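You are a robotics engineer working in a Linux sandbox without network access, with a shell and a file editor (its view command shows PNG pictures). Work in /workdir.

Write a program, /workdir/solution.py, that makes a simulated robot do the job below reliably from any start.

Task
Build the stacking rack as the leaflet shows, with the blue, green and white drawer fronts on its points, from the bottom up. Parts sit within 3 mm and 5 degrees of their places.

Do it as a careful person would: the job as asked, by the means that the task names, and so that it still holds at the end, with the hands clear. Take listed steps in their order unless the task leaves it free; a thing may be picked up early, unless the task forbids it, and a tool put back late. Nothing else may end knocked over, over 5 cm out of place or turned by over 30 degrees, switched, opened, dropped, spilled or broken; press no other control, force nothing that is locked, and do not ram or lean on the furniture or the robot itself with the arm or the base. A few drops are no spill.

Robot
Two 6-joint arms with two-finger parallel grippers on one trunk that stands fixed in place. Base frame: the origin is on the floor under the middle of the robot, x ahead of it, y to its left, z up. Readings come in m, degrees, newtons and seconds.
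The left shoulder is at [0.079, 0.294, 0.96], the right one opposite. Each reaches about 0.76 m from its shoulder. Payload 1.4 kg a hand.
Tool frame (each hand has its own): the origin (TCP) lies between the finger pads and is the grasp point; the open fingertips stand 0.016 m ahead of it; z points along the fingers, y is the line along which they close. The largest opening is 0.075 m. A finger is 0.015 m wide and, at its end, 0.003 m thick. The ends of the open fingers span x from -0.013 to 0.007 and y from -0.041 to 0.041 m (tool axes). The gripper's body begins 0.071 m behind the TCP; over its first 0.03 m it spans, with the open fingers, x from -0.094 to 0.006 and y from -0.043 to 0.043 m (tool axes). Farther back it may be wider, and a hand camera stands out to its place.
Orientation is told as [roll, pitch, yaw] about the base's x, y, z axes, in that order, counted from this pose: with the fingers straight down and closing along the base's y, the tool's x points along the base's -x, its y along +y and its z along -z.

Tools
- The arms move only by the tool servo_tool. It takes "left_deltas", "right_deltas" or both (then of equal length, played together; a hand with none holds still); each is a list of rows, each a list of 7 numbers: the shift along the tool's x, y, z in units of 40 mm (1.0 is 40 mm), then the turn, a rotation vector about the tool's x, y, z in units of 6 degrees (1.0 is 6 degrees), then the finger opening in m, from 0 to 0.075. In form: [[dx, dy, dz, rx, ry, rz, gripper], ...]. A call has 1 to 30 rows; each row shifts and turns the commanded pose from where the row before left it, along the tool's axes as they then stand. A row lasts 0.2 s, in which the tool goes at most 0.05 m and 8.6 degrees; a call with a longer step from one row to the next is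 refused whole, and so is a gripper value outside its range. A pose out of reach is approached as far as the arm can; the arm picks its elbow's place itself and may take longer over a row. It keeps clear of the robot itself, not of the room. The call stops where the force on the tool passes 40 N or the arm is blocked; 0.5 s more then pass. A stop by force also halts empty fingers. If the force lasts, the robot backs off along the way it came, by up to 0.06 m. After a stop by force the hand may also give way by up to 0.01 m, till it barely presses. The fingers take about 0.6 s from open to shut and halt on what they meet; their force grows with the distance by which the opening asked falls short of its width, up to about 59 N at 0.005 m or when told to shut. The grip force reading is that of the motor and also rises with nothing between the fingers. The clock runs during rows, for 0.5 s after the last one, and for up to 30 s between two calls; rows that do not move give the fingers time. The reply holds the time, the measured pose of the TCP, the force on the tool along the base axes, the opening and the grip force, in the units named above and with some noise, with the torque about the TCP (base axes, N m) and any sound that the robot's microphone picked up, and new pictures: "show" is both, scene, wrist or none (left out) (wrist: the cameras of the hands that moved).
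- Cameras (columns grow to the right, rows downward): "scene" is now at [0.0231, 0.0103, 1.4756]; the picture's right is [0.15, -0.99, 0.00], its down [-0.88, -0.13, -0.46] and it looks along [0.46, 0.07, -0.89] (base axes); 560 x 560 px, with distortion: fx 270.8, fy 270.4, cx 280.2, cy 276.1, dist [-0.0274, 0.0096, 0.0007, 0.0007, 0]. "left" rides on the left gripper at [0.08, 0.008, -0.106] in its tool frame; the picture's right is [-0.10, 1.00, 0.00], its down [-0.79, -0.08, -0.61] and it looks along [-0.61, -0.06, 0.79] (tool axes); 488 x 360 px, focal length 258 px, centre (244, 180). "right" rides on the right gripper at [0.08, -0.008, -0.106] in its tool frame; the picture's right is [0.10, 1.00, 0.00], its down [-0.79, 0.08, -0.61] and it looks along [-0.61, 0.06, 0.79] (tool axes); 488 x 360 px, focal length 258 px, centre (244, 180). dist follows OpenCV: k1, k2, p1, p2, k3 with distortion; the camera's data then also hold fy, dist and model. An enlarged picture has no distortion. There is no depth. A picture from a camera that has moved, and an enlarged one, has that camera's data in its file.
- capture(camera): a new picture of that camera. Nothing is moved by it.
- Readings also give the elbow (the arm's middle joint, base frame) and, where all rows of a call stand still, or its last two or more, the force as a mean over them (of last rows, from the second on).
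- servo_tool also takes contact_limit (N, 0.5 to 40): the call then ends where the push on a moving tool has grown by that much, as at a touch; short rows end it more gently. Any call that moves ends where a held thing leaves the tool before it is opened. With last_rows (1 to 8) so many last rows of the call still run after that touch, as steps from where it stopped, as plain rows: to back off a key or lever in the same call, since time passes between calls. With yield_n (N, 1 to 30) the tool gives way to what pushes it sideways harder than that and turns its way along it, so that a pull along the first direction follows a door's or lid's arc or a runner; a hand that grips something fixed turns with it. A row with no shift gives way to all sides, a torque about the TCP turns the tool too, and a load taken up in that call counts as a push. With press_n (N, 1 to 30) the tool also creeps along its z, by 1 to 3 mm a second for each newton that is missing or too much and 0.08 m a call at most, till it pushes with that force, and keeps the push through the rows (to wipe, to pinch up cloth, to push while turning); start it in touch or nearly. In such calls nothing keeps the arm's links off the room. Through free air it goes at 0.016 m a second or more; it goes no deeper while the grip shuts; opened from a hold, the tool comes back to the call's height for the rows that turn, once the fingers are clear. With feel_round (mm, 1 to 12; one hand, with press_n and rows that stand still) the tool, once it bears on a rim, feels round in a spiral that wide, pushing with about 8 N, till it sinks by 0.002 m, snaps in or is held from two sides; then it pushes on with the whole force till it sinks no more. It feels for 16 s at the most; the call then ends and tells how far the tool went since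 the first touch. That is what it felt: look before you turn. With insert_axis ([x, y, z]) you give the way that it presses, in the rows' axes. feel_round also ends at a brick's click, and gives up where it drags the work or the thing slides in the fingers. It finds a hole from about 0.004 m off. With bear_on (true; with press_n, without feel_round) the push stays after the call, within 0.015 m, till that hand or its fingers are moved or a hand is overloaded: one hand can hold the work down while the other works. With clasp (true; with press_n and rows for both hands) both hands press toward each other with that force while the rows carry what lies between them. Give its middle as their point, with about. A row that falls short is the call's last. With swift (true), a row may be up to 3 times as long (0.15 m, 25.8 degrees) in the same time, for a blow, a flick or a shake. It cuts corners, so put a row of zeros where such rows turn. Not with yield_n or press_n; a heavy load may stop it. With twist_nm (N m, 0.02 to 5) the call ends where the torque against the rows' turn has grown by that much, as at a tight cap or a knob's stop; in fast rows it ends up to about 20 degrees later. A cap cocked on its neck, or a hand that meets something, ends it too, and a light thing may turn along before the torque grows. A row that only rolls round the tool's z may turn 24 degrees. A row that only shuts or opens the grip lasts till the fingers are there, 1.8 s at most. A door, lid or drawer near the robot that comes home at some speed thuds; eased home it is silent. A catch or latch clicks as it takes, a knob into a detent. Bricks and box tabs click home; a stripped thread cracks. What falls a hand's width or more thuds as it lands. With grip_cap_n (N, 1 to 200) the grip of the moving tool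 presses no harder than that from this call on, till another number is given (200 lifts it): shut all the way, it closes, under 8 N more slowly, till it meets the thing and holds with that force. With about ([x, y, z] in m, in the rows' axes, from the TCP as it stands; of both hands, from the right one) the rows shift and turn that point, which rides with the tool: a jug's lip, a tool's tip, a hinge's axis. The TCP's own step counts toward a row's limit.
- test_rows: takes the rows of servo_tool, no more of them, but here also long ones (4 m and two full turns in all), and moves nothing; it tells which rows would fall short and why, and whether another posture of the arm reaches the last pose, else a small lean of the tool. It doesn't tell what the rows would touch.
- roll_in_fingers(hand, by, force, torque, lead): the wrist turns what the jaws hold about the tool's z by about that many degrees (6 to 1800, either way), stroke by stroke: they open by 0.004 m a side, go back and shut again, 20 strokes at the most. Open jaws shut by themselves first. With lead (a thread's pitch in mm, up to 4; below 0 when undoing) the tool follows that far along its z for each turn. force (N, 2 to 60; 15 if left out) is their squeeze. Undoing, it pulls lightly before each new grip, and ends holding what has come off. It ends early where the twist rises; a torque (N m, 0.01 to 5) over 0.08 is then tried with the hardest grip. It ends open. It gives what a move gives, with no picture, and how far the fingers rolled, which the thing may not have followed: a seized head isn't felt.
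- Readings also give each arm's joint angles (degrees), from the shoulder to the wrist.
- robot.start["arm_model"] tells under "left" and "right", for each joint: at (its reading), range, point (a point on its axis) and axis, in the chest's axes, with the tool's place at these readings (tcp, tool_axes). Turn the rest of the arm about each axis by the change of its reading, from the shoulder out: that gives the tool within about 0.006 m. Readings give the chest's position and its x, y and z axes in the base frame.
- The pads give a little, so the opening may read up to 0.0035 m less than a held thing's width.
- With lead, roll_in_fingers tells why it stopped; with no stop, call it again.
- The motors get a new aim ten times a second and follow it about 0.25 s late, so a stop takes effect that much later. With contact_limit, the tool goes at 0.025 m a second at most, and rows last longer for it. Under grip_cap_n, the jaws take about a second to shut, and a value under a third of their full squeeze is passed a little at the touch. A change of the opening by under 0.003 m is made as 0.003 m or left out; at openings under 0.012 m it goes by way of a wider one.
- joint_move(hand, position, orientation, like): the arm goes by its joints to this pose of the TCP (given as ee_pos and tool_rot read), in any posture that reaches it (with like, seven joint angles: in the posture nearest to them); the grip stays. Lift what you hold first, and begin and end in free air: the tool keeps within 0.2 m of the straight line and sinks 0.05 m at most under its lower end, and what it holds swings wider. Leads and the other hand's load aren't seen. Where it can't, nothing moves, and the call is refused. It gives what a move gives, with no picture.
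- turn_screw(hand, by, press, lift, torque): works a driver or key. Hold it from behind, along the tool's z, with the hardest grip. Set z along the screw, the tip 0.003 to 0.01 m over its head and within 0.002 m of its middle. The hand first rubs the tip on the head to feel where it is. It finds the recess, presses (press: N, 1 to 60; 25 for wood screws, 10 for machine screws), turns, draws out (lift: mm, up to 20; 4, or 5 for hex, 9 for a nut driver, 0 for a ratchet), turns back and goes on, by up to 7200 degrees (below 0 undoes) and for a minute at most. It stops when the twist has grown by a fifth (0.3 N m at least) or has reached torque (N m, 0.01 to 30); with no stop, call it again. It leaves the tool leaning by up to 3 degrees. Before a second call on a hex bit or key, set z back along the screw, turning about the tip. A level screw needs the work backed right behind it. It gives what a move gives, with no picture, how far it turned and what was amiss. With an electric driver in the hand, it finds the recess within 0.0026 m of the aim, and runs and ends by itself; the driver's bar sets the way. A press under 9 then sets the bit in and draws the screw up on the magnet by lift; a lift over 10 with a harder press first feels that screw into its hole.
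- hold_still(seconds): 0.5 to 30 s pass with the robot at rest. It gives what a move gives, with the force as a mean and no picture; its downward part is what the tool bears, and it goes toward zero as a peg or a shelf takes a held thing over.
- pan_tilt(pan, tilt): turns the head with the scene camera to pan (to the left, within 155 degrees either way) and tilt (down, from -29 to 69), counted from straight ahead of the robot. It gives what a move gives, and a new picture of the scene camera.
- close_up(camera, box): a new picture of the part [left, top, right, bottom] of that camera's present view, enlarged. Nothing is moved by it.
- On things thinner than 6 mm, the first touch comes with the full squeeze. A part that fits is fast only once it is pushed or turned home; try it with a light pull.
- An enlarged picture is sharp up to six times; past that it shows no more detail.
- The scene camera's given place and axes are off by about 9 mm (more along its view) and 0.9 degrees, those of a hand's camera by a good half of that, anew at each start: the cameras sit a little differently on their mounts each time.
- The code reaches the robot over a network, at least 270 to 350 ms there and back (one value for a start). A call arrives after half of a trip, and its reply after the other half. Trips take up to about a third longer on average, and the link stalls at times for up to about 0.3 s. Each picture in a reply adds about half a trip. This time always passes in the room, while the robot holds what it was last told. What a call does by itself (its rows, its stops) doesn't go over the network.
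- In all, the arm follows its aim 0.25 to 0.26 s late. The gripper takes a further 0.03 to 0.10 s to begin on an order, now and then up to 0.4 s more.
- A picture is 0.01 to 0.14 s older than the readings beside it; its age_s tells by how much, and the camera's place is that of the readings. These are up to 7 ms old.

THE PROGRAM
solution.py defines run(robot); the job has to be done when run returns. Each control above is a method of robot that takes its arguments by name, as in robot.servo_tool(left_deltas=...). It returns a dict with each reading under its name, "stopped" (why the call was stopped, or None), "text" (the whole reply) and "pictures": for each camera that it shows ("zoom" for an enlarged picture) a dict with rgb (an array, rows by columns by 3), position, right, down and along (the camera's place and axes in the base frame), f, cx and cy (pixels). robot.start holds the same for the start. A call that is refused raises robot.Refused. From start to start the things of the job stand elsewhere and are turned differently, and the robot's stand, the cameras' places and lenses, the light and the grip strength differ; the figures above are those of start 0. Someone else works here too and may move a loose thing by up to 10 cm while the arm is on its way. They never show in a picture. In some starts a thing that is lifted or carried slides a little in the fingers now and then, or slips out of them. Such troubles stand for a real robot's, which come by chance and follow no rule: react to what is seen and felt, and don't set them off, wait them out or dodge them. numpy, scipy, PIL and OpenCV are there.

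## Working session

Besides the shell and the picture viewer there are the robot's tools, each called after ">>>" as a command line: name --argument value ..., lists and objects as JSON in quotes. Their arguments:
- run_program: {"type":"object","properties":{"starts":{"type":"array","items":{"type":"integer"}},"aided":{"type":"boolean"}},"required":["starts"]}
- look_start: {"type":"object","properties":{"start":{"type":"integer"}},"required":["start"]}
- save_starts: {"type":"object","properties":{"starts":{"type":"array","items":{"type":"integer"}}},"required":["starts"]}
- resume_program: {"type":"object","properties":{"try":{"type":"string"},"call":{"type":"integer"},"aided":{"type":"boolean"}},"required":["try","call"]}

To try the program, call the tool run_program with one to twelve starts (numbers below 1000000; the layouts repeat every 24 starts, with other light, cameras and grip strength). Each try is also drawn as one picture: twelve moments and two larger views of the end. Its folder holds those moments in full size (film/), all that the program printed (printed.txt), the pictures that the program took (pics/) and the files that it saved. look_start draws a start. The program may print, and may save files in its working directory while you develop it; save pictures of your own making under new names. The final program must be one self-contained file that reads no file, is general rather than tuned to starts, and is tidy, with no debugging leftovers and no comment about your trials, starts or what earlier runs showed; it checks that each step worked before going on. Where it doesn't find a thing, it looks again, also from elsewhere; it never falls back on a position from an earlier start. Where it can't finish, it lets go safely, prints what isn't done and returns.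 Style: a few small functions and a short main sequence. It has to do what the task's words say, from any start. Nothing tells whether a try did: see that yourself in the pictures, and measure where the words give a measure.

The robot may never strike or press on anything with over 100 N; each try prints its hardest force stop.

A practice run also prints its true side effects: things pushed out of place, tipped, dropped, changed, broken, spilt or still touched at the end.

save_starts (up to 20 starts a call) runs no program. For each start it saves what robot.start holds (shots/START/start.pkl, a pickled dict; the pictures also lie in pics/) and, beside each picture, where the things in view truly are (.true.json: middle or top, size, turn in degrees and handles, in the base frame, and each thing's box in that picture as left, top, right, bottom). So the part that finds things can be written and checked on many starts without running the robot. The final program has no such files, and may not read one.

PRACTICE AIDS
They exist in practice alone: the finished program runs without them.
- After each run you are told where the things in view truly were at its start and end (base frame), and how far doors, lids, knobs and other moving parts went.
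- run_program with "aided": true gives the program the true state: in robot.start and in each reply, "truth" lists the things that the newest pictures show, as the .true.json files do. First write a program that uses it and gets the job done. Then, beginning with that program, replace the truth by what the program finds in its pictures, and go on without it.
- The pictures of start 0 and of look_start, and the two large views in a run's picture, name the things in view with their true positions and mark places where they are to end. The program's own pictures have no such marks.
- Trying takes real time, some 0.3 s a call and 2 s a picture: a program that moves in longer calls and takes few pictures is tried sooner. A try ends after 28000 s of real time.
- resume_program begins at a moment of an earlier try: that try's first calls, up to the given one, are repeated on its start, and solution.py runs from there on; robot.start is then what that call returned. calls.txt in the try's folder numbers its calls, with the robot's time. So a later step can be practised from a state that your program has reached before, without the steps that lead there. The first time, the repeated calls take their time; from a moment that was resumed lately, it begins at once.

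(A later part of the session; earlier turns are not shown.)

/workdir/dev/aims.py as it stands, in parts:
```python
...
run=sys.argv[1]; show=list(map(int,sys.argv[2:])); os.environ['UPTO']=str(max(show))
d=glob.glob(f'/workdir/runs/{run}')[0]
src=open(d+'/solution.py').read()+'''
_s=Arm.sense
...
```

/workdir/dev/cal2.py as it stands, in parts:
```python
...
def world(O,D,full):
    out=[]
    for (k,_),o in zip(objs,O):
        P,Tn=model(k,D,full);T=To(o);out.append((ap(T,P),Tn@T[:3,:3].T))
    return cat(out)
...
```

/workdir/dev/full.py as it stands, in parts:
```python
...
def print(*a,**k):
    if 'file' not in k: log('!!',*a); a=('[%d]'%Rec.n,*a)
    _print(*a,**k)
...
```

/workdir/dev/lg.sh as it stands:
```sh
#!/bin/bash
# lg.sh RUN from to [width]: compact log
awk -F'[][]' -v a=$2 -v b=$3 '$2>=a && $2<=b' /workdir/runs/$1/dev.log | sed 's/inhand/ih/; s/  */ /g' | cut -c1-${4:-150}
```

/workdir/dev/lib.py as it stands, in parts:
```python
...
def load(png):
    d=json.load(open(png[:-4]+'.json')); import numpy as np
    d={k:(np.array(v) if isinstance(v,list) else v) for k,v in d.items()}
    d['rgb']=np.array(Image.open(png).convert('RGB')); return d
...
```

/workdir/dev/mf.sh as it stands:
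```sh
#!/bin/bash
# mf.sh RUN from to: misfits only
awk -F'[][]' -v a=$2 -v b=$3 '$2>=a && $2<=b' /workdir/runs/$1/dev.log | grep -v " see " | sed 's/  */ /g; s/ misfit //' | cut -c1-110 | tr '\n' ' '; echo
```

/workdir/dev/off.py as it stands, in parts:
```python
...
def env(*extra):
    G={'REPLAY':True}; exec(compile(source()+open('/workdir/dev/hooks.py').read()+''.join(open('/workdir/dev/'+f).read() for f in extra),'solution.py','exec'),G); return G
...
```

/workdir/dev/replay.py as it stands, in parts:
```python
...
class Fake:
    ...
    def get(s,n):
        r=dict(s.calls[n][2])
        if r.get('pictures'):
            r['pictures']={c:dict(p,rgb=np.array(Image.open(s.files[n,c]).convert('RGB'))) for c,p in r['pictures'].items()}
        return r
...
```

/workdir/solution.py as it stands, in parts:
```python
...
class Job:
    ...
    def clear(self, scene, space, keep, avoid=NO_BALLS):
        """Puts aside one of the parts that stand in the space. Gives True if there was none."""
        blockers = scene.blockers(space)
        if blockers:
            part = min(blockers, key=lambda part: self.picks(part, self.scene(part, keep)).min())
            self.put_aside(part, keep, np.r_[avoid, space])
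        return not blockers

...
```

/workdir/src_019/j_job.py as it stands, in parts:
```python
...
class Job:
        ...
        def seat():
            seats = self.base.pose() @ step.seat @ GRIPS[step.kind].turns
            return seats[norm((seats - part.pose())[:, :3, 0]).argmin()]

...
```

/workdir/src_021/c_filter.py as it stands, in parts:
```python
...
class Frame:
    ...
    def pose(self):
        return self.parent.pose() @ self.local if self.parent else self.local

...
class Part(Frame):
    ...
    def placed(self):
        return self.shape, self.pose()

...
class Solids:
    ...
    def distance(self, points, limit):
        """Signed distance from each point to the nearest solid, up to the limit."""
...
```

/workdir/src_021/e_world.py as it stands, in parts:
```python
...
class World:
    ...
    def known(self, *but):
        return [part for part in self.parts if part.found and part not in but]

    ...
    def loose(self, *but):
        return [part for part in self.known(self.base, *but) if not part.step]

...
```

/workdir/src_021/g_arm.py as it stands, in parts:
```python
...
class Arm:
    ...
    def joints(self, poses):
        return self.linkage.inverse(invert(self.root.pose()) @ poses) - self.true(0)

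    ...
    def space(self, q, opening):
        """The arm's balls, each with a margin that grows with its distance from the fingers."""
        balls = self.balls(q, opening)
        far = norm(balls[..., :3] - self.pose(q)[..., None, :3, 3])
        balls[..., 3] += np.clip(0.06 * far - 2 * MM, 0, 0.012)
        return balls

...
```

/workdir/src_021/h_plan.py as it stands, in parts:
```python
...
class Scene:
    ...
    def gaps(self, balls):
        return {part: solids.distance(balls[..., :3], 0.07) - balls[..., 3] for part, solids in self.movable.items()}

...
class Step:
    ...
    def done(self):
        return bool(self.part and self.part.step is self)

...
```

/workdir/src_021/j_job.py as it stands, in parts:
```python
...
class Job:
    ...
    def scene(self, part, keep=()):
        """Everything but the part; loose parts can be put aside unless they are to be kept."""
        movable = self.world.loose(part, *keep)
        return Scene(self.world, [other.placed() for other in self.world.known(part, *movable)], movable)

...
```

```bash
cd /workdir/dev; cat > tie1.py <<'P'
from off import *
G=env(); np.set_printoptions(precision=1,suppress=True,linewidth=200)
for run,n in (('146',513),('144',748),('150',497),('154',778),('155',467)):
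    j=G['restore'](f'/workdir/runs/021_start{run}/snap/{n:04d}.pkl'); j.groups=None
    step=[s for s in j.steps if not s.done()][0]; part=[p for p in j.world.loose() if p.kind=='tie'][0]
    g=G['GRIPS']['tie']; d=step.descent; pose=G['shift'](z=d.drop)@j.base.pose()@step.seat; a=j.arms[0]
    print(run,'seat',pose[:3,3]*1000,'head %.0f'%(G['bearing'](pose[:,0])/G['DEG']),'hub',a.linkage.hub*1000)
    sc=j.scene(part)
    free=G['grip_costs'](j.arms,g,pose,None,rise=d.rise,gape=d.gape); full=G['grip_costs'](j.arms,g,pose,sc,rise=d.rise,gape=d.gape)
    for s in (0,1):
      for t in (0,1):
        ok=np.flatnonzero(np.isfinite(free[s,t])&~g.blind)
        if len(ok):
            out=[]
            for r in ok:
                q=j.arms[s].joints(pose@g.turns[t]@g.poses[r]); b=j.arms[s].space(q,g.widths[r]+d.gape); gaps={p:(G['Solids']([p.placed()]).distance(b[:,:3],.07)-b[:,3]) for p in j.world.known(part)}
                p=min(gaps,key=lambda p:gaps[p].min()); out.append('x%d p%d:%.1f %s %.1f b%d'%(g.poses[r][0,3]*1000,np.degrees(np.arccos(-g.poses[r][2,2])),free[s,t,r],G['tag'](p),gaps[p].min()*1000,gaps[p].argmin()))
            print('  ',s,t,' | '.join(out[:9]))
    print('   blind ok',[(s,t,int(g.poses[r][0,3]*1000),int(np.degrees(np.arccos(-g.poses[r][2,2])))) for s,t,r in np.argwhere(np.isfinite(full)).tolist()])
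P
python3 tie1.py
```

```text
146 seat [422.7 376.9 928.6] head 55 hub [ 60.1 299.9 960. ]
   0 0 x-72 p10:0.1 wh3 -1.7 b51 | x-68 p18:0.0 wh3 -1.6 b51 | x-71 p26:0.0 wh3 -1.6 b51 | x-73 p34:0.0 wh3 -1.7 b51 | x-75 p42:0.0 wh3 -1.7 b51 | x-77 p48:0.0 wh3 -1.7 b51 | x-79 p54:0.0 wh3 -1.8 b51 | x-47 p10:0.1 wh3 -1.1 b51 | x-43 p18:0.0 wh3 -0.9 b51
   blind ok [(0, 0, 11, 0), (0, 0, 9, 10), (0, 0, 13, 18), (0, 0, 10, 26), (0, 0, 8, 34), (0, 0, 6, 42), (0, 0, 4, 48)]
144 seat [447.2 323.9 928.6] head 42 hub [ 60.  300.1 960. ]
   0 0 x-72 p10:0.0 wh3 -3.3 b51 | x-68 p18:0.0 wh3 -3.2 b51 | x-71 p26:0.0 wh3 -3.3 b51 | x-73 p34:0.0 wh3 -3.3 b51 | x-75 p42:0.0 wh3 -3.4 b51 | x-77 p48:0.0 wh3 -3.4 b51 | x-79 p54:0.0 wh3 -3.5 b51 | x-47 p10:0.0 wh3 -2.5 b51 | x-43 p18:0.0 wh3 -2.4 b51
   blind ok []
150 seat [444.9 149.2 931. ] head 116 hub [ 60. 300. 960.]
   0 1 x-72 p10:0.1 wh3 -1.3 b11 | x-68 p18:0.0 wh3 -1.2 b11 | x-71 p26:0.0 wh3 -1.3 b11 | x-73 p34:0.0 wh3 -1.3 b11 | x-75 p42:0.0 wh3 -1.3 b11 | x-77 p48:0.0 wh3 -1.3 b11 | x-79 p54:0.0 wh3 -1.5 b16 | x-47 p10:0.1 wh3 -0.9 b11 | x-43 p18:0.0 wh3 -0.8 b11
   blind ok [(0, 1, 9, 10), (0, 1, 13, 18), (0, 1, 10, 26), (0, 1, 8, 34), (0, 1, 6, 42), (0, 1, 4, 48)]
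154 seat [402.4 114.8 932.7] head 115 hub [ 60.  300.  960.1]
   0 1 x-72 p10:0.1 wh3 -2.0 b11 | x-68 p18:0.0 wh3 -1.9 b11 | x-71 p26:0.0 wh3 -1.9 b11 | x-73 p34:0.0 wh3 -1.9 b11 | x-75 p42:0.0 wh3 -2.0 b11 | x-77 p48:0.0 wh3 -2.0 b11 | x-79 p54:0.0 wh3 -2.0 b11 | x-47 p10:0.1 wh3 -1.4 b11 | x-43 p18:0.0 wh3 -1.3 b11
   1 0 x-54 p54:0.8 wh3 0.1 b56 | x-41 p54:0.7 wh3 -0.2 b56
   blind ok [(0, 1, 13, 18), (0, 1, 10, 26), (0, 1, 8, 34), (1, 0, -54, 54)]
155 seat [428.2 159.5 930.7] head 119 hub [ 60.1 300.  960. ]
   0 1 x-72 p10:0.1 wh3 -1.2 b11 | x-68 p18:0.0 wh3 -1.1 b11 | x-71 p26:0.0 wh3 -1.1 b11 | x-73 p34:0.0 wh3 -1.2 b11 | x-75 p42:0.0 wh3 -1.2 b11 | x-77 p48:0.0 wh3 -1.2 b11 | x-79 p54:0.0 wh3 -1.4 b16 | x-47 p10:0.1 wh3 -0.7 b11 | x-43 p18:0.0 wh3 -0.6 b11
   blind ok [(0, 1, -10, 18), (0, 1, -13, 26), (0, 1, 9, 10), (0, 1, 13, 18), (0, 1, 10, 26), (0, 1, 8, 34), (0, 1, 6, 42), (0, 1, 4, 48)]
```

```bash
cd /workdir/dev; ./mf.sh 021_start154 610 778; echo; ./mf.sh 021_start144 470 748; echo; ./mf.sh 021_start155 429 467; echo; for s in 145 147 148 149 151 152 153; do awk -v s=$s '/>> put ti/{p=1; printf "\n%s %s ", s, $0} p&&/misfit/{printf "%s/%s ",$3,$4} /== fit|Trouble/{p=0}' ../runs/021_start$s/dev.log | grep -v "0.74\]" | sed 's/  */ /g; s/t=[0-9]*//'; done
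```

```text
[610] FRONT head wh3 [-0.4 -0.7]  [610] offs wh3 [-0.4 -0.7 0. ] True [610] == rescue done 17 [610] == fit done 17 [610] >> clasp left ti5 cost 0.7 skew 0 pitch 26 at [ 0.41 -0.14 0.74] grip [-33. 0. 24.] head -0 t=0 [619] >> put ti5 [0.52 0.17 0.92] t=1506 [622]1.6 17.7 [623]1.1 23.2 [624]3.7 15.5 [629]0.7 22.8 [630]2.3 14.9 [635]1.9 24.0 [636]1.5 20.6 [637]3.8 23.9 [638]2.7 23.8 [639]3.0 18.6 [640]3.0 25.4 [641]3.2 15.9 [646]0.8 21.0 [647]1.3 15.8 [652]1.3 21.6 [653]1.9 24.5 [654]0.6 24.0 [655]4.3 15.8 [660]0.4 22.7 [661]2.5 15.6 [663] !! Trouble: the tie does not go home. [665] >> put ti5 [0.54 0.38 0.74] t=1610 [668]2.4 24.1 [669]0.7 17.1 [670]2.4 -1.0 [670] >> release width 22.8 t=1626 [673] == survey done 17 [680] == fit done 17 [680] >> clasp left ti5 cost 1.0 skew 0 pitch 26 at [0.54 0.38 0.74] grip [-33. 0. 24.] head -0 t=0 [688] >> put ti5 [0.52 0.17 0.92] t=1660 [691]1.0 18.4 [692]4.5 22.8 [693]2.1 22.2 [694]0.3 24.5 [695]2.4 16.6 [700]0.6 22.8 [701]2.4 15.9 [706]1.7 21.4 [707]1.6 23.9 [708]0.4 21.6 [709]4.8 15.7 [714]1.3 22.1 [715]0.6 22.5 [716]2.1 15.4 [721]1.4 22.7 [722]1.0 21.9 [723]3.3 15.6 [728]1.4 23.8 [729]0.3 21.0 [730]1.5 15.6 [732] !! Trouble: the tie does not go home. [734] >> put ti5 [0.55 0.4 0.74] t=1763 [737]2.2 24.5 [738]0.9 19.1 [739]2.9 -1.5 [739] >> release width 22.8 t=1779 [742] == survey done 17 [749] == fit done 17 [749] >> clasp left ti5 cost 1.0 skew 0 pitch 26 at [0.55 0.4 0.74] grip [-33. 0. 24.] head -0 t=0 [757] >> put ti5 [0.52 0.17 0.92] t=1814 [760]2.4 17.0 [761]0.7 22.9 [762]2.8 15.6 [767]1.1 21.7 [768]3.0 15.5 [773]1.9 23.2 [774]0.5 22.0 [775]3.7 9.2 [775] >> release width 22.8 t=1856 [778]0.7 0.4 [778] == fit done 18 [778] >> clasp left ti4 cost 0.7 skew 0 pitch 10 at [0.43 0.67 0.74] grip [-35. 0. 23.] head -0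 t=1861 

[470]5.9 3.7 [475]1.9 11.6 [476]4.9 10.6 [481]4.5 11.0 [482]3.0 12.4 [483]1.8 11.8 [484]4.3 3.8 [489]9.7 17.0 [490]8.2 10.7 [491]12.3 14.1 [492]10.9 15.1 [493]11.6 13.0 [494]13.2 9.5 [494] !! Trouble: the tie cannot be lined up. [496] >> put ti5 [0.52 0.04 0.74] t=1251 [499]16.7 16.0 [500]2.3 18.7 [501]7.0 3.5 [501] >> release width 22.7 t=1265 [504] == survey done 15 [512] == fit done 15 [512] >> clasp left ti5 cost 2.1 skew 0 pitch 34 at [0.52 0.04 0.74] grip [-76. 0. 20.] head 0 t=0 [520] >> pull ra9 [0.03 0. ] [-0.09 -0.04 -0. ] t=1307 [520] >> put ti5 [0.67 0.17 0.77] t=1307 [523]0.7 8.6 [524]1.4 18.5 [525]1.9 15.4 [526]0.7 11.5 [527]3.0 3.1 [532]0.6 11.1 [533]2.5 3.8 [538]7.1 14.6 [539]4.3 11.7 [540]3.7 16.1 [541]4.3 16.2 [542]4.1 14.9 [543]8.5 13.1 [543] !! Trouble: the tie cannot be lined up. [545] >> put ti5 [0.49 0.05 0.74] t=1368 [548]12.3 15.2 [549]2.1 20.6 [550]7.3 4.5 [550] >> release width 22.7 t=1382 [553] == survey done 15 [561] == fit done 15 [561] >> clasp left ra9 cost 3.2 skew 1 pitch 42 at [0.77 0.17 0.74] grip [-64. 0. 19.] head -0 t=0 [573] >> put ra9 [0.43 0.22 0.91] t=1432 [576]3.0 37.2 [577]0.8 33.7 [578]11.9 29.1 [583]1.9 34.4 [584]1.7 34.4 [585]1.0 33.5 [586]1.7 1.6 [586] >> release width 24.7 t=1469 [589]0.6 0.9 [589] == fit done 16 [589] == inspect done 16 [589] FRONT wrist gr2 [-0.1 0.9] true [-0. 0.1] [589] == survey done 16 [596] FRONT head gr2 [-0.1 0.9] true [-0.1 0.1] [596] offs ra9 [-0.1 -0.3 0.1] ra6 [0.1 0.1 0.1] True [596] == rescue done 16 [596] == fit done 16 [596] >> clasp left wh3 cost 0.1 skew 0 pitch 26 at [0.38 0.6 0.74] grip [ 0. 0. 39.] head 90 t=0 [599] !! Trouble: the white front is not where it was expected. [600] == survey done 16 [607] == fit done 16 [607] >> clasp left wh3 cost 0.1 skew 0 pitch 26 at [0.47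 0.61 0.74] grip [ 0. 0. 39.] head 90 t=0 [614] >> put wh3 [0.49 0.28 0.93] t=1522 [617]1.1 3.8 [618]1.4 7.4 [619]0.5 8.9 [620]0.7 2.0 [620] >> release width 20.9 t=1540 [623]1.2 0.1 [623] == fit done 17 [623] == inspect done 17 [623] FRONT wrist wh3 [-0.3 -0.9]  [623] == survey done 17 [630] FRONT head wh3 [ 0.4 -0.3]  [630] offs wh3 [ 0.4 -0.3 0.1] True [630] == rescue done 17 [630] == fit done 17 [630] >> clasp left ti5 cost 0.6 skew 0 pitch 18 at [0.49 0.04 0.74] grip [-31. 0. 24.] head 0 t=0 [640] >> put ti5 [0.53 0.23 0.92] t=1583 [643]3.0 17.1 [644]2.0 24.0 [645]1.5 23.3 [646]1.7 21.9 [647]2.0 25.7 [648]0.5 20.9 [649]3.3 17.5 [654]2.6 25.0 [655]1.3 19.2 [656]0.9 22.3 [657]3.0 15.7 [662]1.9 24.3 [663]1.3 21.1 [664]0.5 21.3 [665]3.9 16.4 [670]2.6 23.6 [671]1.2 23.8 [672]0.9 24.5 [673]1.0 15.6 [678]2.9 24.8 [679]1.1 21.8 [680]2.9 15.9 [685]1.6 21.5 [686]0.5 23.6 [687]4.7 15.5 [689] !! Trouble: the tie does not go home. [691] >> put ti5 [0.5 0.51 0.74] t=1703 [694]1.9 24.3 [695]1.2 19.2 [696]2.4 -1.3 [696] >> release width 22.9 t=1719 [699] == survey done 17 [706] == fit done 17 [706] >> clasp left ti5 cost 0.8 skew 0 pitch 26 at [0.5 0.51 0.74] grip [-33. 0. 24.] head 0 t=0 [713] >> put ti5 [0.53 0.23 0.92] t=1751 [716]1.2 18.1 [717]2.1 22.4 [718]0.9 21.1 [719]3.0 15.3 [724]5.4 26.3 [725]1.0 22.0 [726]0.9 17.4 [731]4.9 31.0 [732]1.1 19.3 [733]4.3 18.0 [738]0.2 20.6 [739]1.1 15.9 [744]0.9 21.5 [745]3.9 8.4 [745] >> release width 22.7 t=1826 [748]0.4 -0.5 [748] == fit done 18 [748] >> clasp left ti4 cost 1.3 skew 0 pitch 34 at [0.44 0.8 0.74] grip [-36. 0. 23.] head -0 t=1832 

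[429] FRONT head wh3 [ 0.2 -0.7]  [429] offs wh3 [ 0.2 -0.7 0.1] True [429] == rescue done 17 [429] == fit done 17 [429] >> clasp left ti5 cost 0.8 skew 0 pitch 26 at [0.25 0.25 0.74] grip [-33. 0. 24.] head -0 t=0 [439] >> put ti5 [0.54 0.22 0.92] t=1114 [442]1.9 18.0 [443]1.3 23.0 [444]0.8 20.1 [445]2.2 13.7 [450]2.2 21.0 [451]1.4 21.5 [452]1.2 22.9 [453]0.9 23.5 [454]2.6 14.5 [459]1.7 20.6 [460]2.8 23.7 [461]1.3 22.1 [462]0.6 25.2 [463]0.6 22.7 [464]2.2 5.5 [464] >> release width 22.8 t=1178 [467]0.3 -0.0 [467] == fit done 18 [467] >> clasp left ti4 cost 0.9 skew 0 pitch 10 at [0.31 0.23 0.74] grip [-29. 0. 23.] head -0 t=1184 


145 [425] >> put ti4 [0.47 0.21 0.92]  3.1/17.7 0.7/22.8 1.6/9.6 1.0/0.1 
145 [441] >> put ti5 [0.35 0.16 0.92]  2.3/22.6 0.9/22.0 0.7/8.3 0.6/-1.0 

147 [38] >> put ti4 [0.52 0.13 0.73]  1.1/19.6 3.7/0.1 
147 [457] >> put ti4 [0.47 0.29 0.92]  0.6/20.4 1.4/9.4 0.6/-0.6 
147 [471] >> put ti5 [0.34 0.26 0.92]  0.7/21.4 1.1/15.1 2.0/22.7 1.2/21.7 4.2/15.3 1.1/22.1 3.3/10.7 0.6/-0.4 

148 [37] >> put ti4 [0.46 0.45 0.73]  1.1/18.1 3.8/0.3 
148 [488] >> put ti4 [0.52 0.23 0.92]  4.0/25.1 0.2/20.9 1.2/18.0 2.6/21.0 2.1/26.6 1.1/22.5 1.2/18.6 1.9/20.4 0.9/23.1 5.7/14.3 0.4/21.9 2.4/15.2 1.1/21.1 1.3/10.6 0.6/-0.5 
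148 [531] >> put ti5 [0.44 0.33 0.92]  0.6/23.7 1.7/9.5 0.3/-0.8 

149 [37] >> put ti4 [0.38 0.17 0.73]  1.9/17.3 3.2/0.2 
149 [445] >> put ti5 [0.66 0.18 0.77]  2.2/15.0 1.3/11.7 1.0/-3.0 
149 [489] >> put ti5 [0.66 0.1 0.77]  0.8/12.6 1.2/-1.9 
149 [561] >> put ti5 [0.52 0.33 0.92]  3.0/16.9 0.7/22.7 2.4/14.6 1.4/21.9 2.2/22.2 0.3/22.3 2.3/13.4 1.0/22.1 2.4/8.3 0.4/-0.4 
149 [591] >> put ti4 [0.52 0.09 0.73]  1.9/19.4 2.1/-0.4 
149 [608] >> put ti4 [0.51 0.12 0.73]  2.7/20.6 2.4/0.7 
149 [622] >> put ti4 [0.51 0.09 0.73]  2.0/18.2 2.2/-0.1 
149 [636] >> put ti4 [0.52 0.13 0.73]  1.1/21.1 0.6/17.8 2.4/0.3 
149 [805] >> put ti4 [0.42 0.41 0.92]  0.5/20.6 1.7/8.9 4.4/-2.9 

151 [394] >> put ti4 [0.61 0.1 0.77]  2.1/13.5 0.2/10.9 1.9/-0.9 
151 [463] >> put ti4 [0.51 0.3 0.92]  3.8/16.4 1.1/25.3 0.7/24.6 3.4/14.8 1.2/20.1 2.0/8.9 0.4/-0.5 
151 [486] >> put ti5 [0.4 0.37 0.92]  2.2/26.0 1.0/21.3 1.9/11.0 0.2/-0.1 

152 [490] >> put ti5 [ 0.68 -0.14 0.77]  2.1/13.7 1.1/10.6 3.1/-0.3 
152 [571] >> put ti5 [0.48 0.19 0.92]  
152 [596] >> put ti4 [0.48 0.16 0.92]  0.3/22.3 2.0/6.8 2.9/-1.0 
152 [610] >> put ti5 [0.44 0.28 0.92]  1.1/19.1 0.6/11.6 0.7/-1.6 

153 [387] >> put ti5 [0.66 0.01 0.77]  1.7/12.8 2.4/0.4 
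153 [439] >> put ti4 [ 0.62 -0.01 0.77]  0.5/14.3 4.1/-0.1 
153 [540] >> put ti5 [0.56 0.18 0.92]  1.6/16.5 0.4/23.3 2.6/11.8 1.3/-1.1 
153 [556] >> put ti4 [0.44 0.12 0.92]  3.2/20.3 2.0/22.0 0.9/22.6 1.0/15.0 1.2/23.3 1.5/19.2 0.7/22.2 1.6/9.7 0.7/-0.3 
```

```bash
cd /workdir/dev; ./lg.sh 021_start154 618 648 150; SC=1.25 COLS=3 SHOW="621 623 624 628 629 630" python3 replay.py 021_start154
```

```text
[619] see cam0.0mm/0.00 *ti5:0.93 ih [-0.5 -0. 0.8 0.1 0.4 0.3]
[619] >> put ti5 [0.52 0.17 0.92] t=1506
[621] see cam0.6mm/0.18 wh3:0.95 po14:0.74 po18:0.51 *ti5:0.90 ih [ 0.1 0. 0. 0. -0. 0. ]
[622] see cam0.7mm/0.16 wh3:0.91 po18:0.60 *ti5:0.92 ih [ 0. -0. -0.1 -0. -0.1 -0. ]
[622] misfit 1.6 17.7
[623] see cam0.4mm/0.14 wh3:0.91 po18:0.48 *ti5:0.92 ih [0. 0. 0.1 0. 0. 0. ]
[623] misfit 1.1 23.2
[624] see cam0.7mm/0.16 wh3:0.95 *ti5:0.92 ih [ 0.1 0. 0.1 0. 0. -0. ]
[624] misfit 3.7 15.5
[626] see cam0.4mm/0.17 wh3:0.94 po18:0.51 *ti5:0.92 ih [ 0. 0. 0. 0. -0. -0.]
[628] see cam1.0mm/0.33 wh3:0.94 po18:0.51 ra6:0.78 po14:0.67 *ti5:0.90 ih [-0.1 0. 0. -0. 0. -0. ]
[629] see cam0.5mm/0.17 wh3:0.90 po18:0.54 *ti5:0.92 ih [ 0. -0. -0. 0. -0. -0.]
[629] misfit 0.7 22.8
[630] see cam0.5mm/0.09 wh3:0.94 *ti5:0.92 ih [ 0. 0. 0. 0. 0. -0.]
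[630] misfit 2.3 14.9
[632] see cam0.3mm/0.14 wh3:0.92 po18:0.56 *ti5:0.92 ih [-0. 0. -0. 0. -0. -0.]
[634] see cam0.5mm/0.18 wh3:0.96 po18:0.60 po14:0.80 ra6:0.78 *ti5:0.90 ih [-0. 0. 0.1 0. 0.1 -0. ]
[635] see cam0.9mm/0.23 wh3:0.92 po18:0.68 *ti5:0.92 ih [ 0.1 -0. -0. 0. -0.1 0. ]
[635] misfit 1.9 24.0
[636] see cam0.3mm/0.05 wh3:0.90 po18:0.58 *ti5:0.92 ih [-0.1 -0. -0.1 0. 0. -0. ]
[636] misfit 1.5 20.6
[637] see cam3.4mm/0.46 wh3:0.90 po18:0.74 *ti5:0.92 ih [-0. 0. -0.1 0. -0. -0. ]
[637] misfit 3.8 23.9
[638] see cam3.1mm/0.31 wh3:0.93 po18:0.56 *ti5:0.92 ih [ 0.1 -0. 0.1 0. -0. 0. ]
[638] misfit 2.7 23.8
[639] see cam2.9mm/0.17 wh3:0.91 po18:0.53 *ti5:0.92 ih [-0. 0. -0. 0. 0. -0.]
[639] misfit 3.0 18.6
[640] see cam2.7mm/0.23 wh3:0.94 po18:0.55 *ti5:0.92 ih [ 0. 0. 0. 0. -0. 0.]
[640] misfit 3.0 25.4
[641] see cam0.8mm/0.12 wh3:0.95 *ti5:0.92 ih [ 0. -0. 0.1 0. 0.1 0. ]
[641] misfit 3.2 15.9
[643] see cam3.0mm/0.38 wh3:0.92 po18:0.50 *ti5:0.92 ih [-0. 0. -0.1 0. 0. -0. ]
[645] see cam0.9mm/0.18 wh3:0.96 po18:0.48 po14:0.75 *ti5:0.90 ih [-0. 0. 0.1 0. 0.1 0. ]
[646] see cam0.4mm/0.12 wh3:0.94 po18:0.56 *ti5:0.93 ih [ 0.1 -0. -0. 0. -0.1 0. ]
[646] misfit 0.8 21.0
[647] see cam0.5mm/0.11 wh3:0.92 *ti5:0.92 ih [-0. 0. 0. 0. 0. 0.]
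[647] misfit 1.3 15.8
[81] Trouble: the rail is not where it was expected.
[401] Trouble: the rail is not where it was expected.
[436] Trouble: the right arm fell short: stopped in row 10 (right hand): the held thing left the tool; the commanded pose is now the measured one.
[470] Trouble: the rail is not where it was expected.
[527] Trouble: a rail was not to be seen.
```

View /workdir/v/a.png

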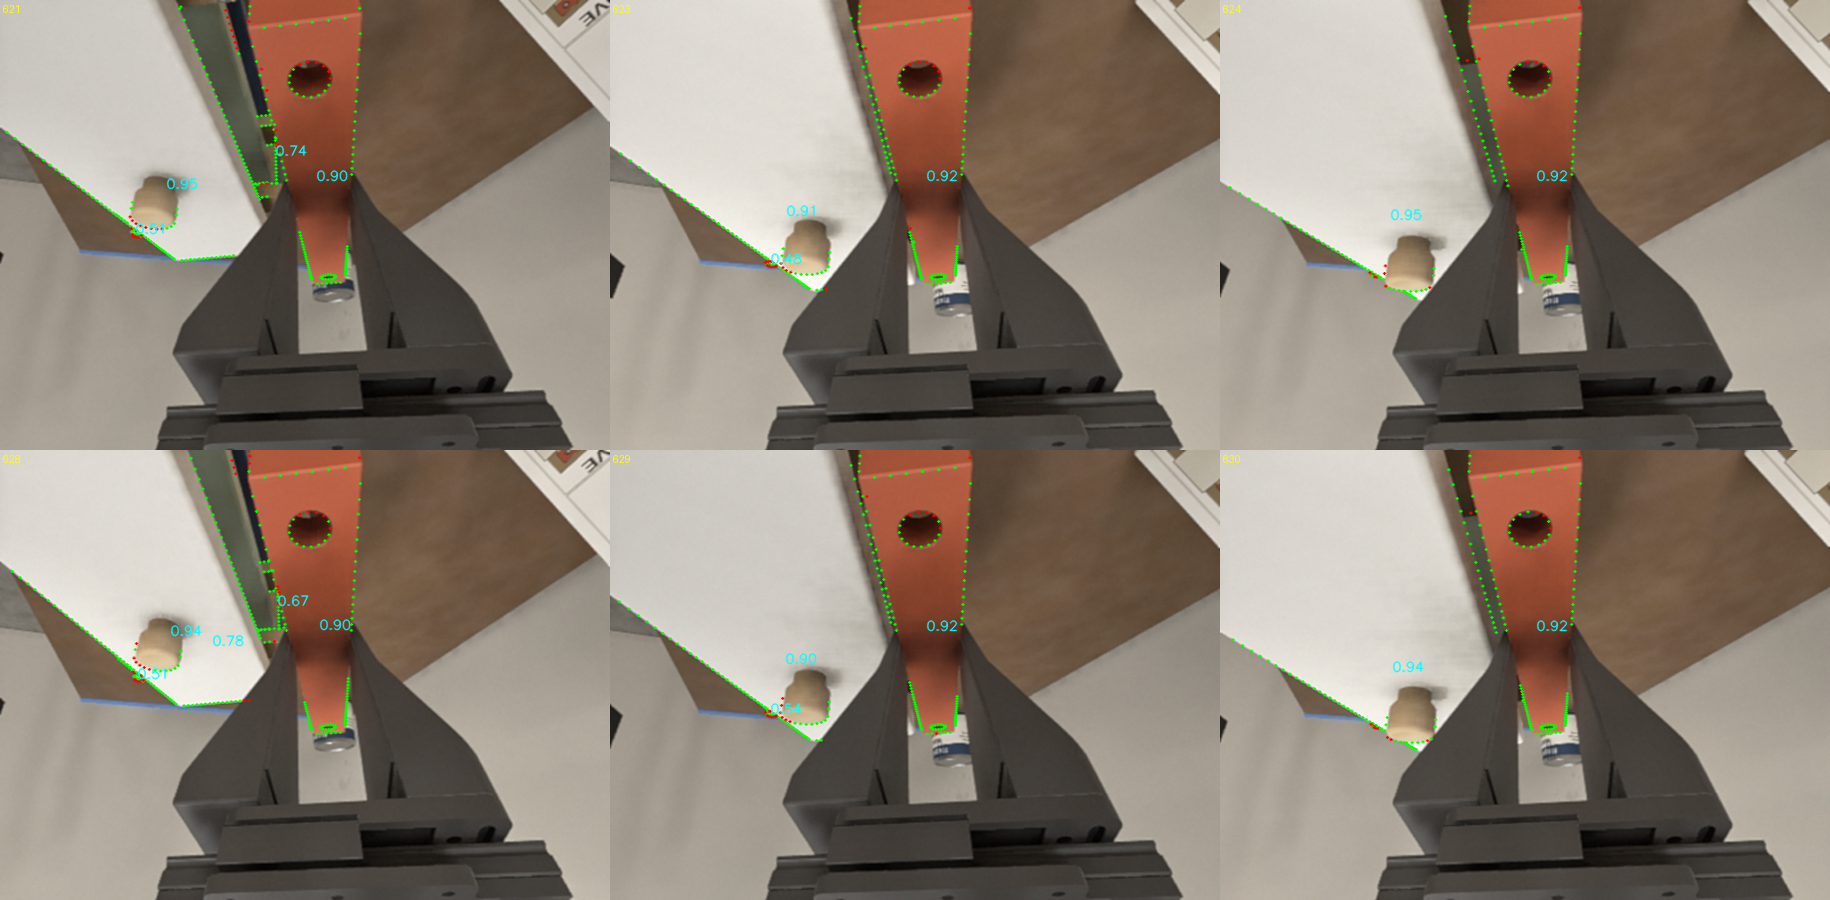

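```bash
cd /workdir/dev; cat aims.py; cat > tb.py <<'P'
"""tb.py KIND RUN..: estimated misfit (seat axes, x = ahead of the camera) at the last hover and when seated"""
from replay import *
kind=sys.argv[1]; np.set_printoptions(precision=1,suppress=True,linewidth=200)
for run in sys.argv[2:]:
    d=glob.glob(f'/workdir/runs/{run}')[0]
    G={'REPLAY':True}; exec(compile(open(d+'/solution.py').read(),'s','exec'),G); G['log']=lambda *a:None; G['_print']=lambda *a,**k:None
    put=G['put']; mis=G['misfit']; H=[]
    def misfit(part,seat):
        if part.kind==kind and isinstance(part.parent,G['Arm']) and S.get('on'):
            a=part.parent; base=a.world.base; seats=base.pose()@S['seat']@G['GRIPS'][kind].turns; T=part.pose(); s=seats[G['norm']((seats-T)[:,:3,0]).argmin()]
            f=G['unit'](np.cross(a.pose()[:3,1]*[1,1,0],[0,0,1])); f*=np.sign(f@(T[:3,3]-a.camera.pose()[:3,3])); l=np.cross([0,0,1],f); e=(T-s)[:3,3]*1e3; r=G['to_step'](T@np.linalg.inv(s))[3:]/G['DEG']
            H.append((G['Rec'].n,np.array([e@f,e@l,e[2],r[2],r@l])))
        return mis(part,seat)
    S={}
    def put2(arm,frame,seat,descent):
        S.update(on=frame is arm.world.base,seat=seat); H.clear()
        try: return put(arm,frame,seat,descent)
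        finally:
            if H:
                ends=[i for i in range(len(H)) if i==len(H)-1 or H[i+1][0]>H[i][0]+1]
                print(run[-3:],H[0][0],'p%.0f'%np.degrees(np.arccos(-arm.pose()[2,2])),' | '.join('%s>%s'%(H[i-1][1][[0,1,3]],H[i][1]) for i in ends[-3:]).replace('  ',' ').replace('[ ','['),flush=True)
            S['on']=False
    G['put']=put2; G['misfit']=misfit
    try: G['run'](Fake(d))
    except End: pass
P
(UPTO=780 timeout 570 python3 tb.py tie 021_start1{54,55,45,47} & UPTO=750 timeout 570 python3 tb.py tie 021_start1{44,48,51,53}; wait) 2>&1 | cut -c1-250
```

```text
from replay import *
run=sys.argv[1]; show=list(map(int,sys.argv[2:])); os.environ['UPTO']=str(max(show))
d=glob.glob(f'/workdir/runs/{run}')[0]
src=open(d+'/solution.py').read()+'''
_s=Arm.sense
def _s2(self,r):
    _s(self,r)
    if Rec.n in SHOW: _pp(Rec.n,'aim',(self.linkage.inverse(self.aim)/DEG).round(1),'q',(self.q/DEG).round(1),'lag',(self.lag/DEG).round(1),'d',((self.linkage.forward(self.q)-self.aim)[:3,3]/MM).round(1),r[self.side+'_force'])
Arm.sense=_s2
'''
G={'REPLAY':True,'_pp':print}; exec(compile(src,'s','exec'),G); G['log']=lambda *a:None; G['SHOW']=show; G['_print']=lambda *a,**k:None
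try: G['run'](Fake(d))
except End: pass
144 643 p19 [-2.49 -0.85 0.05]>[0.33 -0.59 14.46 0.21 -0.81] | [0.8  1.44 -0.13]>[2.78 0.76 14.61 0.14 -0.93] | [0.08 -1.56 0.05]>[3.83 -2.6 14.15 0.13 -0.99]
144 716 p26 [1.81 0.61 -0.16]>[4.31 -0.02 17.26 -0.02 -0.52] | [-2.58 0.06 0.09]>[-1.04 -0.11 14.8 -0.  -0.77] | [0.46 1.48 0.21]>[2.57 2.23 7.74 0.47 -0.45]
154 622 p26 [-2.24 0.55 0.13]>[-0.92 0.6 14.59 -0.25 -0.84] | [0.48 2.28 0.1 ]>[1.68 3.68 14.64 0.21 -0.85] | [-0.23 -1.74 -0.03]>[2.48 0.29 14.56 -0.05 -0.77]
154 691 p26 [-2.94 0.09 0.18]>[-1.61 1.24 14.34 0.06 -0.73] | [0.9  1.65 -0.11]>[1.95 2.52 14.41 -0.13 -0.85] | [0.1 -1.81 0.06]>[1.52 0.05 14.4  0.05 -0.83]
154 760 p26 [0.68 0.03 -0.18]>[2.29 1.27 14.35 -0.22 -0.9 ] | [-0.75 0.59 0.17]>[2.19 1.69 14.58 -0.29 -0.69] | [2.6 0.41 0.01]>[3.42 -1.03 8.26 -0.22 -0.66]
148 491 p19 [1.64 -0.16 0.01]>[5.54 -1.09 13.45 0.19 -0.64] | [-2.68 -0.3  0.01]>[-1.96 -1.33 13.88 0.01 -0.94] | [-0.02 3.02 -0.04]>[1.24 0.17 9.92 0.02 -0.5 ]
148 534 p18 [0.05 0.37 0.19]>[1.71 -0.01 8.38 0.09 -0.81]
155 442 p26 [0.78 -0.  0.1 ]>[1.99 0.67 12.65 0.15 -0.75] | [-0.89 -0.06 -0.15]>[1.33 1.85 13.68 -0.24 -0.6 ] | [3.08 0.06 0.02]>[2.19 -0.21 5.39 0.16 -0.1 ]
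151 466 p18 [-0.62 -0.2  0.13]>[2.93 -1.11 13.16 0.38 -1.2 ] | [0.19 0.79 0.25]>[1.89 -0.58 8.18 -0.04 -0.55]
151 490 p18 [0.86 -0.19 0.2 ]>[1.78 0.51 10.14 -0.06 -0.64]
145 428 p18 [0.22 0.5 -0.1 ]>[1.35 0.71 8.57 0.16 -0.73]
145 444 p9 [0.7 0.21 0.2 ]>[0.53 0.37 8.08 0.05 -0.15]
153 543 p26 [0. -0.  0.3]>[2.55 0.04 10.83 -0.17 -0.71]
153 559 p9 [0.48 0.76 -0.02]>[0.99 0.13 13.88 -0.07 -0.78] | [0.55 0.48 -0.01]>[1.39 -0.6  9.23 0.14 -0.37]
147 460 p10 [-0.15 0.27 -0.19]>[1.41 -0.05 8.41 -0.02 -0.72]
147 474 p41 [-0.08 -0.41 0.23]>[0.96 -0.21 14.34 0.26 -0.53] | [0.14 0.6 0.42]>[4.07 -0.82 13.  0.18 -1.66] | [2.71 0.93 0.14]>[3.25 -0.08 10.16 0.32 -0.37]
```

```bash
cd /workdir/dev; python3 - <<'P'
s=open('tb.py').read()
s=s.replace("part.kind==kind and","part.kind in kind and").replace("G['GRIPS'][kind]","G['GRIPS'][part.kind]")
s=s.replace("print(run[-3:]","OUT.append((run[-3:],H[0][0],K,arm.side,np.degrees(np.arccos(-arm.pose()[2,2])),seat[2,3],[(H[i-1][1],H[i][1]) for i in ends],gx))\n                0 and print(run[-3:]").replace("H.clear()","H.clear(); K=arm.held.kind; gx=np.linalg.inv(arm.held.local)[0,3]")
s=s.replace("kind=sys.argv[1];","kind=sys.argv[1]; OUT=[];")+"pickle.dump(OUT,open('/tmp/tb_%s.pkl'%sys.argv[2],'wb'))\n"
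open('tb2.py','w').write(s)
P
(UPTO=640 timeout 570 python3 tb2.py rail,post,tie 021_start1{54,55,45,47,46,49} & UPTO=640 timeout 570 python3 tb2.py rail,post,tie 021_start1{44,48,51,53,50,52}; wait) 2>&1 | cut -c1-250; cat > tb3.py <<'P'
import pickle,glob,numpy as np,collections
np.set_printoptions(precision=2,suppress=True,linewidth=200)
R=sum((pickle.load(open(f,'rb')) for f in glob.glob('/tmp/tb_*.pkl')),[])
D=collections.defaultdict(list)
for run,n,k,side,p,z,T,gx in R:
    if T[-1][1][2]<(12.5 if k=='tie' else 8): D[k,round(z*1000)].append(np.r_[T[-1][1],p,len(T),T[0][1][:2]-T[0][0][:2]])
for k in sorted(D): A=np.array(D[k]); print(k,len(A),'mean',A.mean(0),'sd',A.std(0)[:5])
for k in ('rail','post'):
    print(k); 
    for run in sorted({r[0] for r in R}): print(' ',run,' '.join('%s%.1f/%.1f(%d)'%(r[3][0],*r[6][-1][1][:2],len(r[6])) for r in R if r[0]==run and r[2]==k))
P
python3 tb3.py
```

```text
rail
post
```

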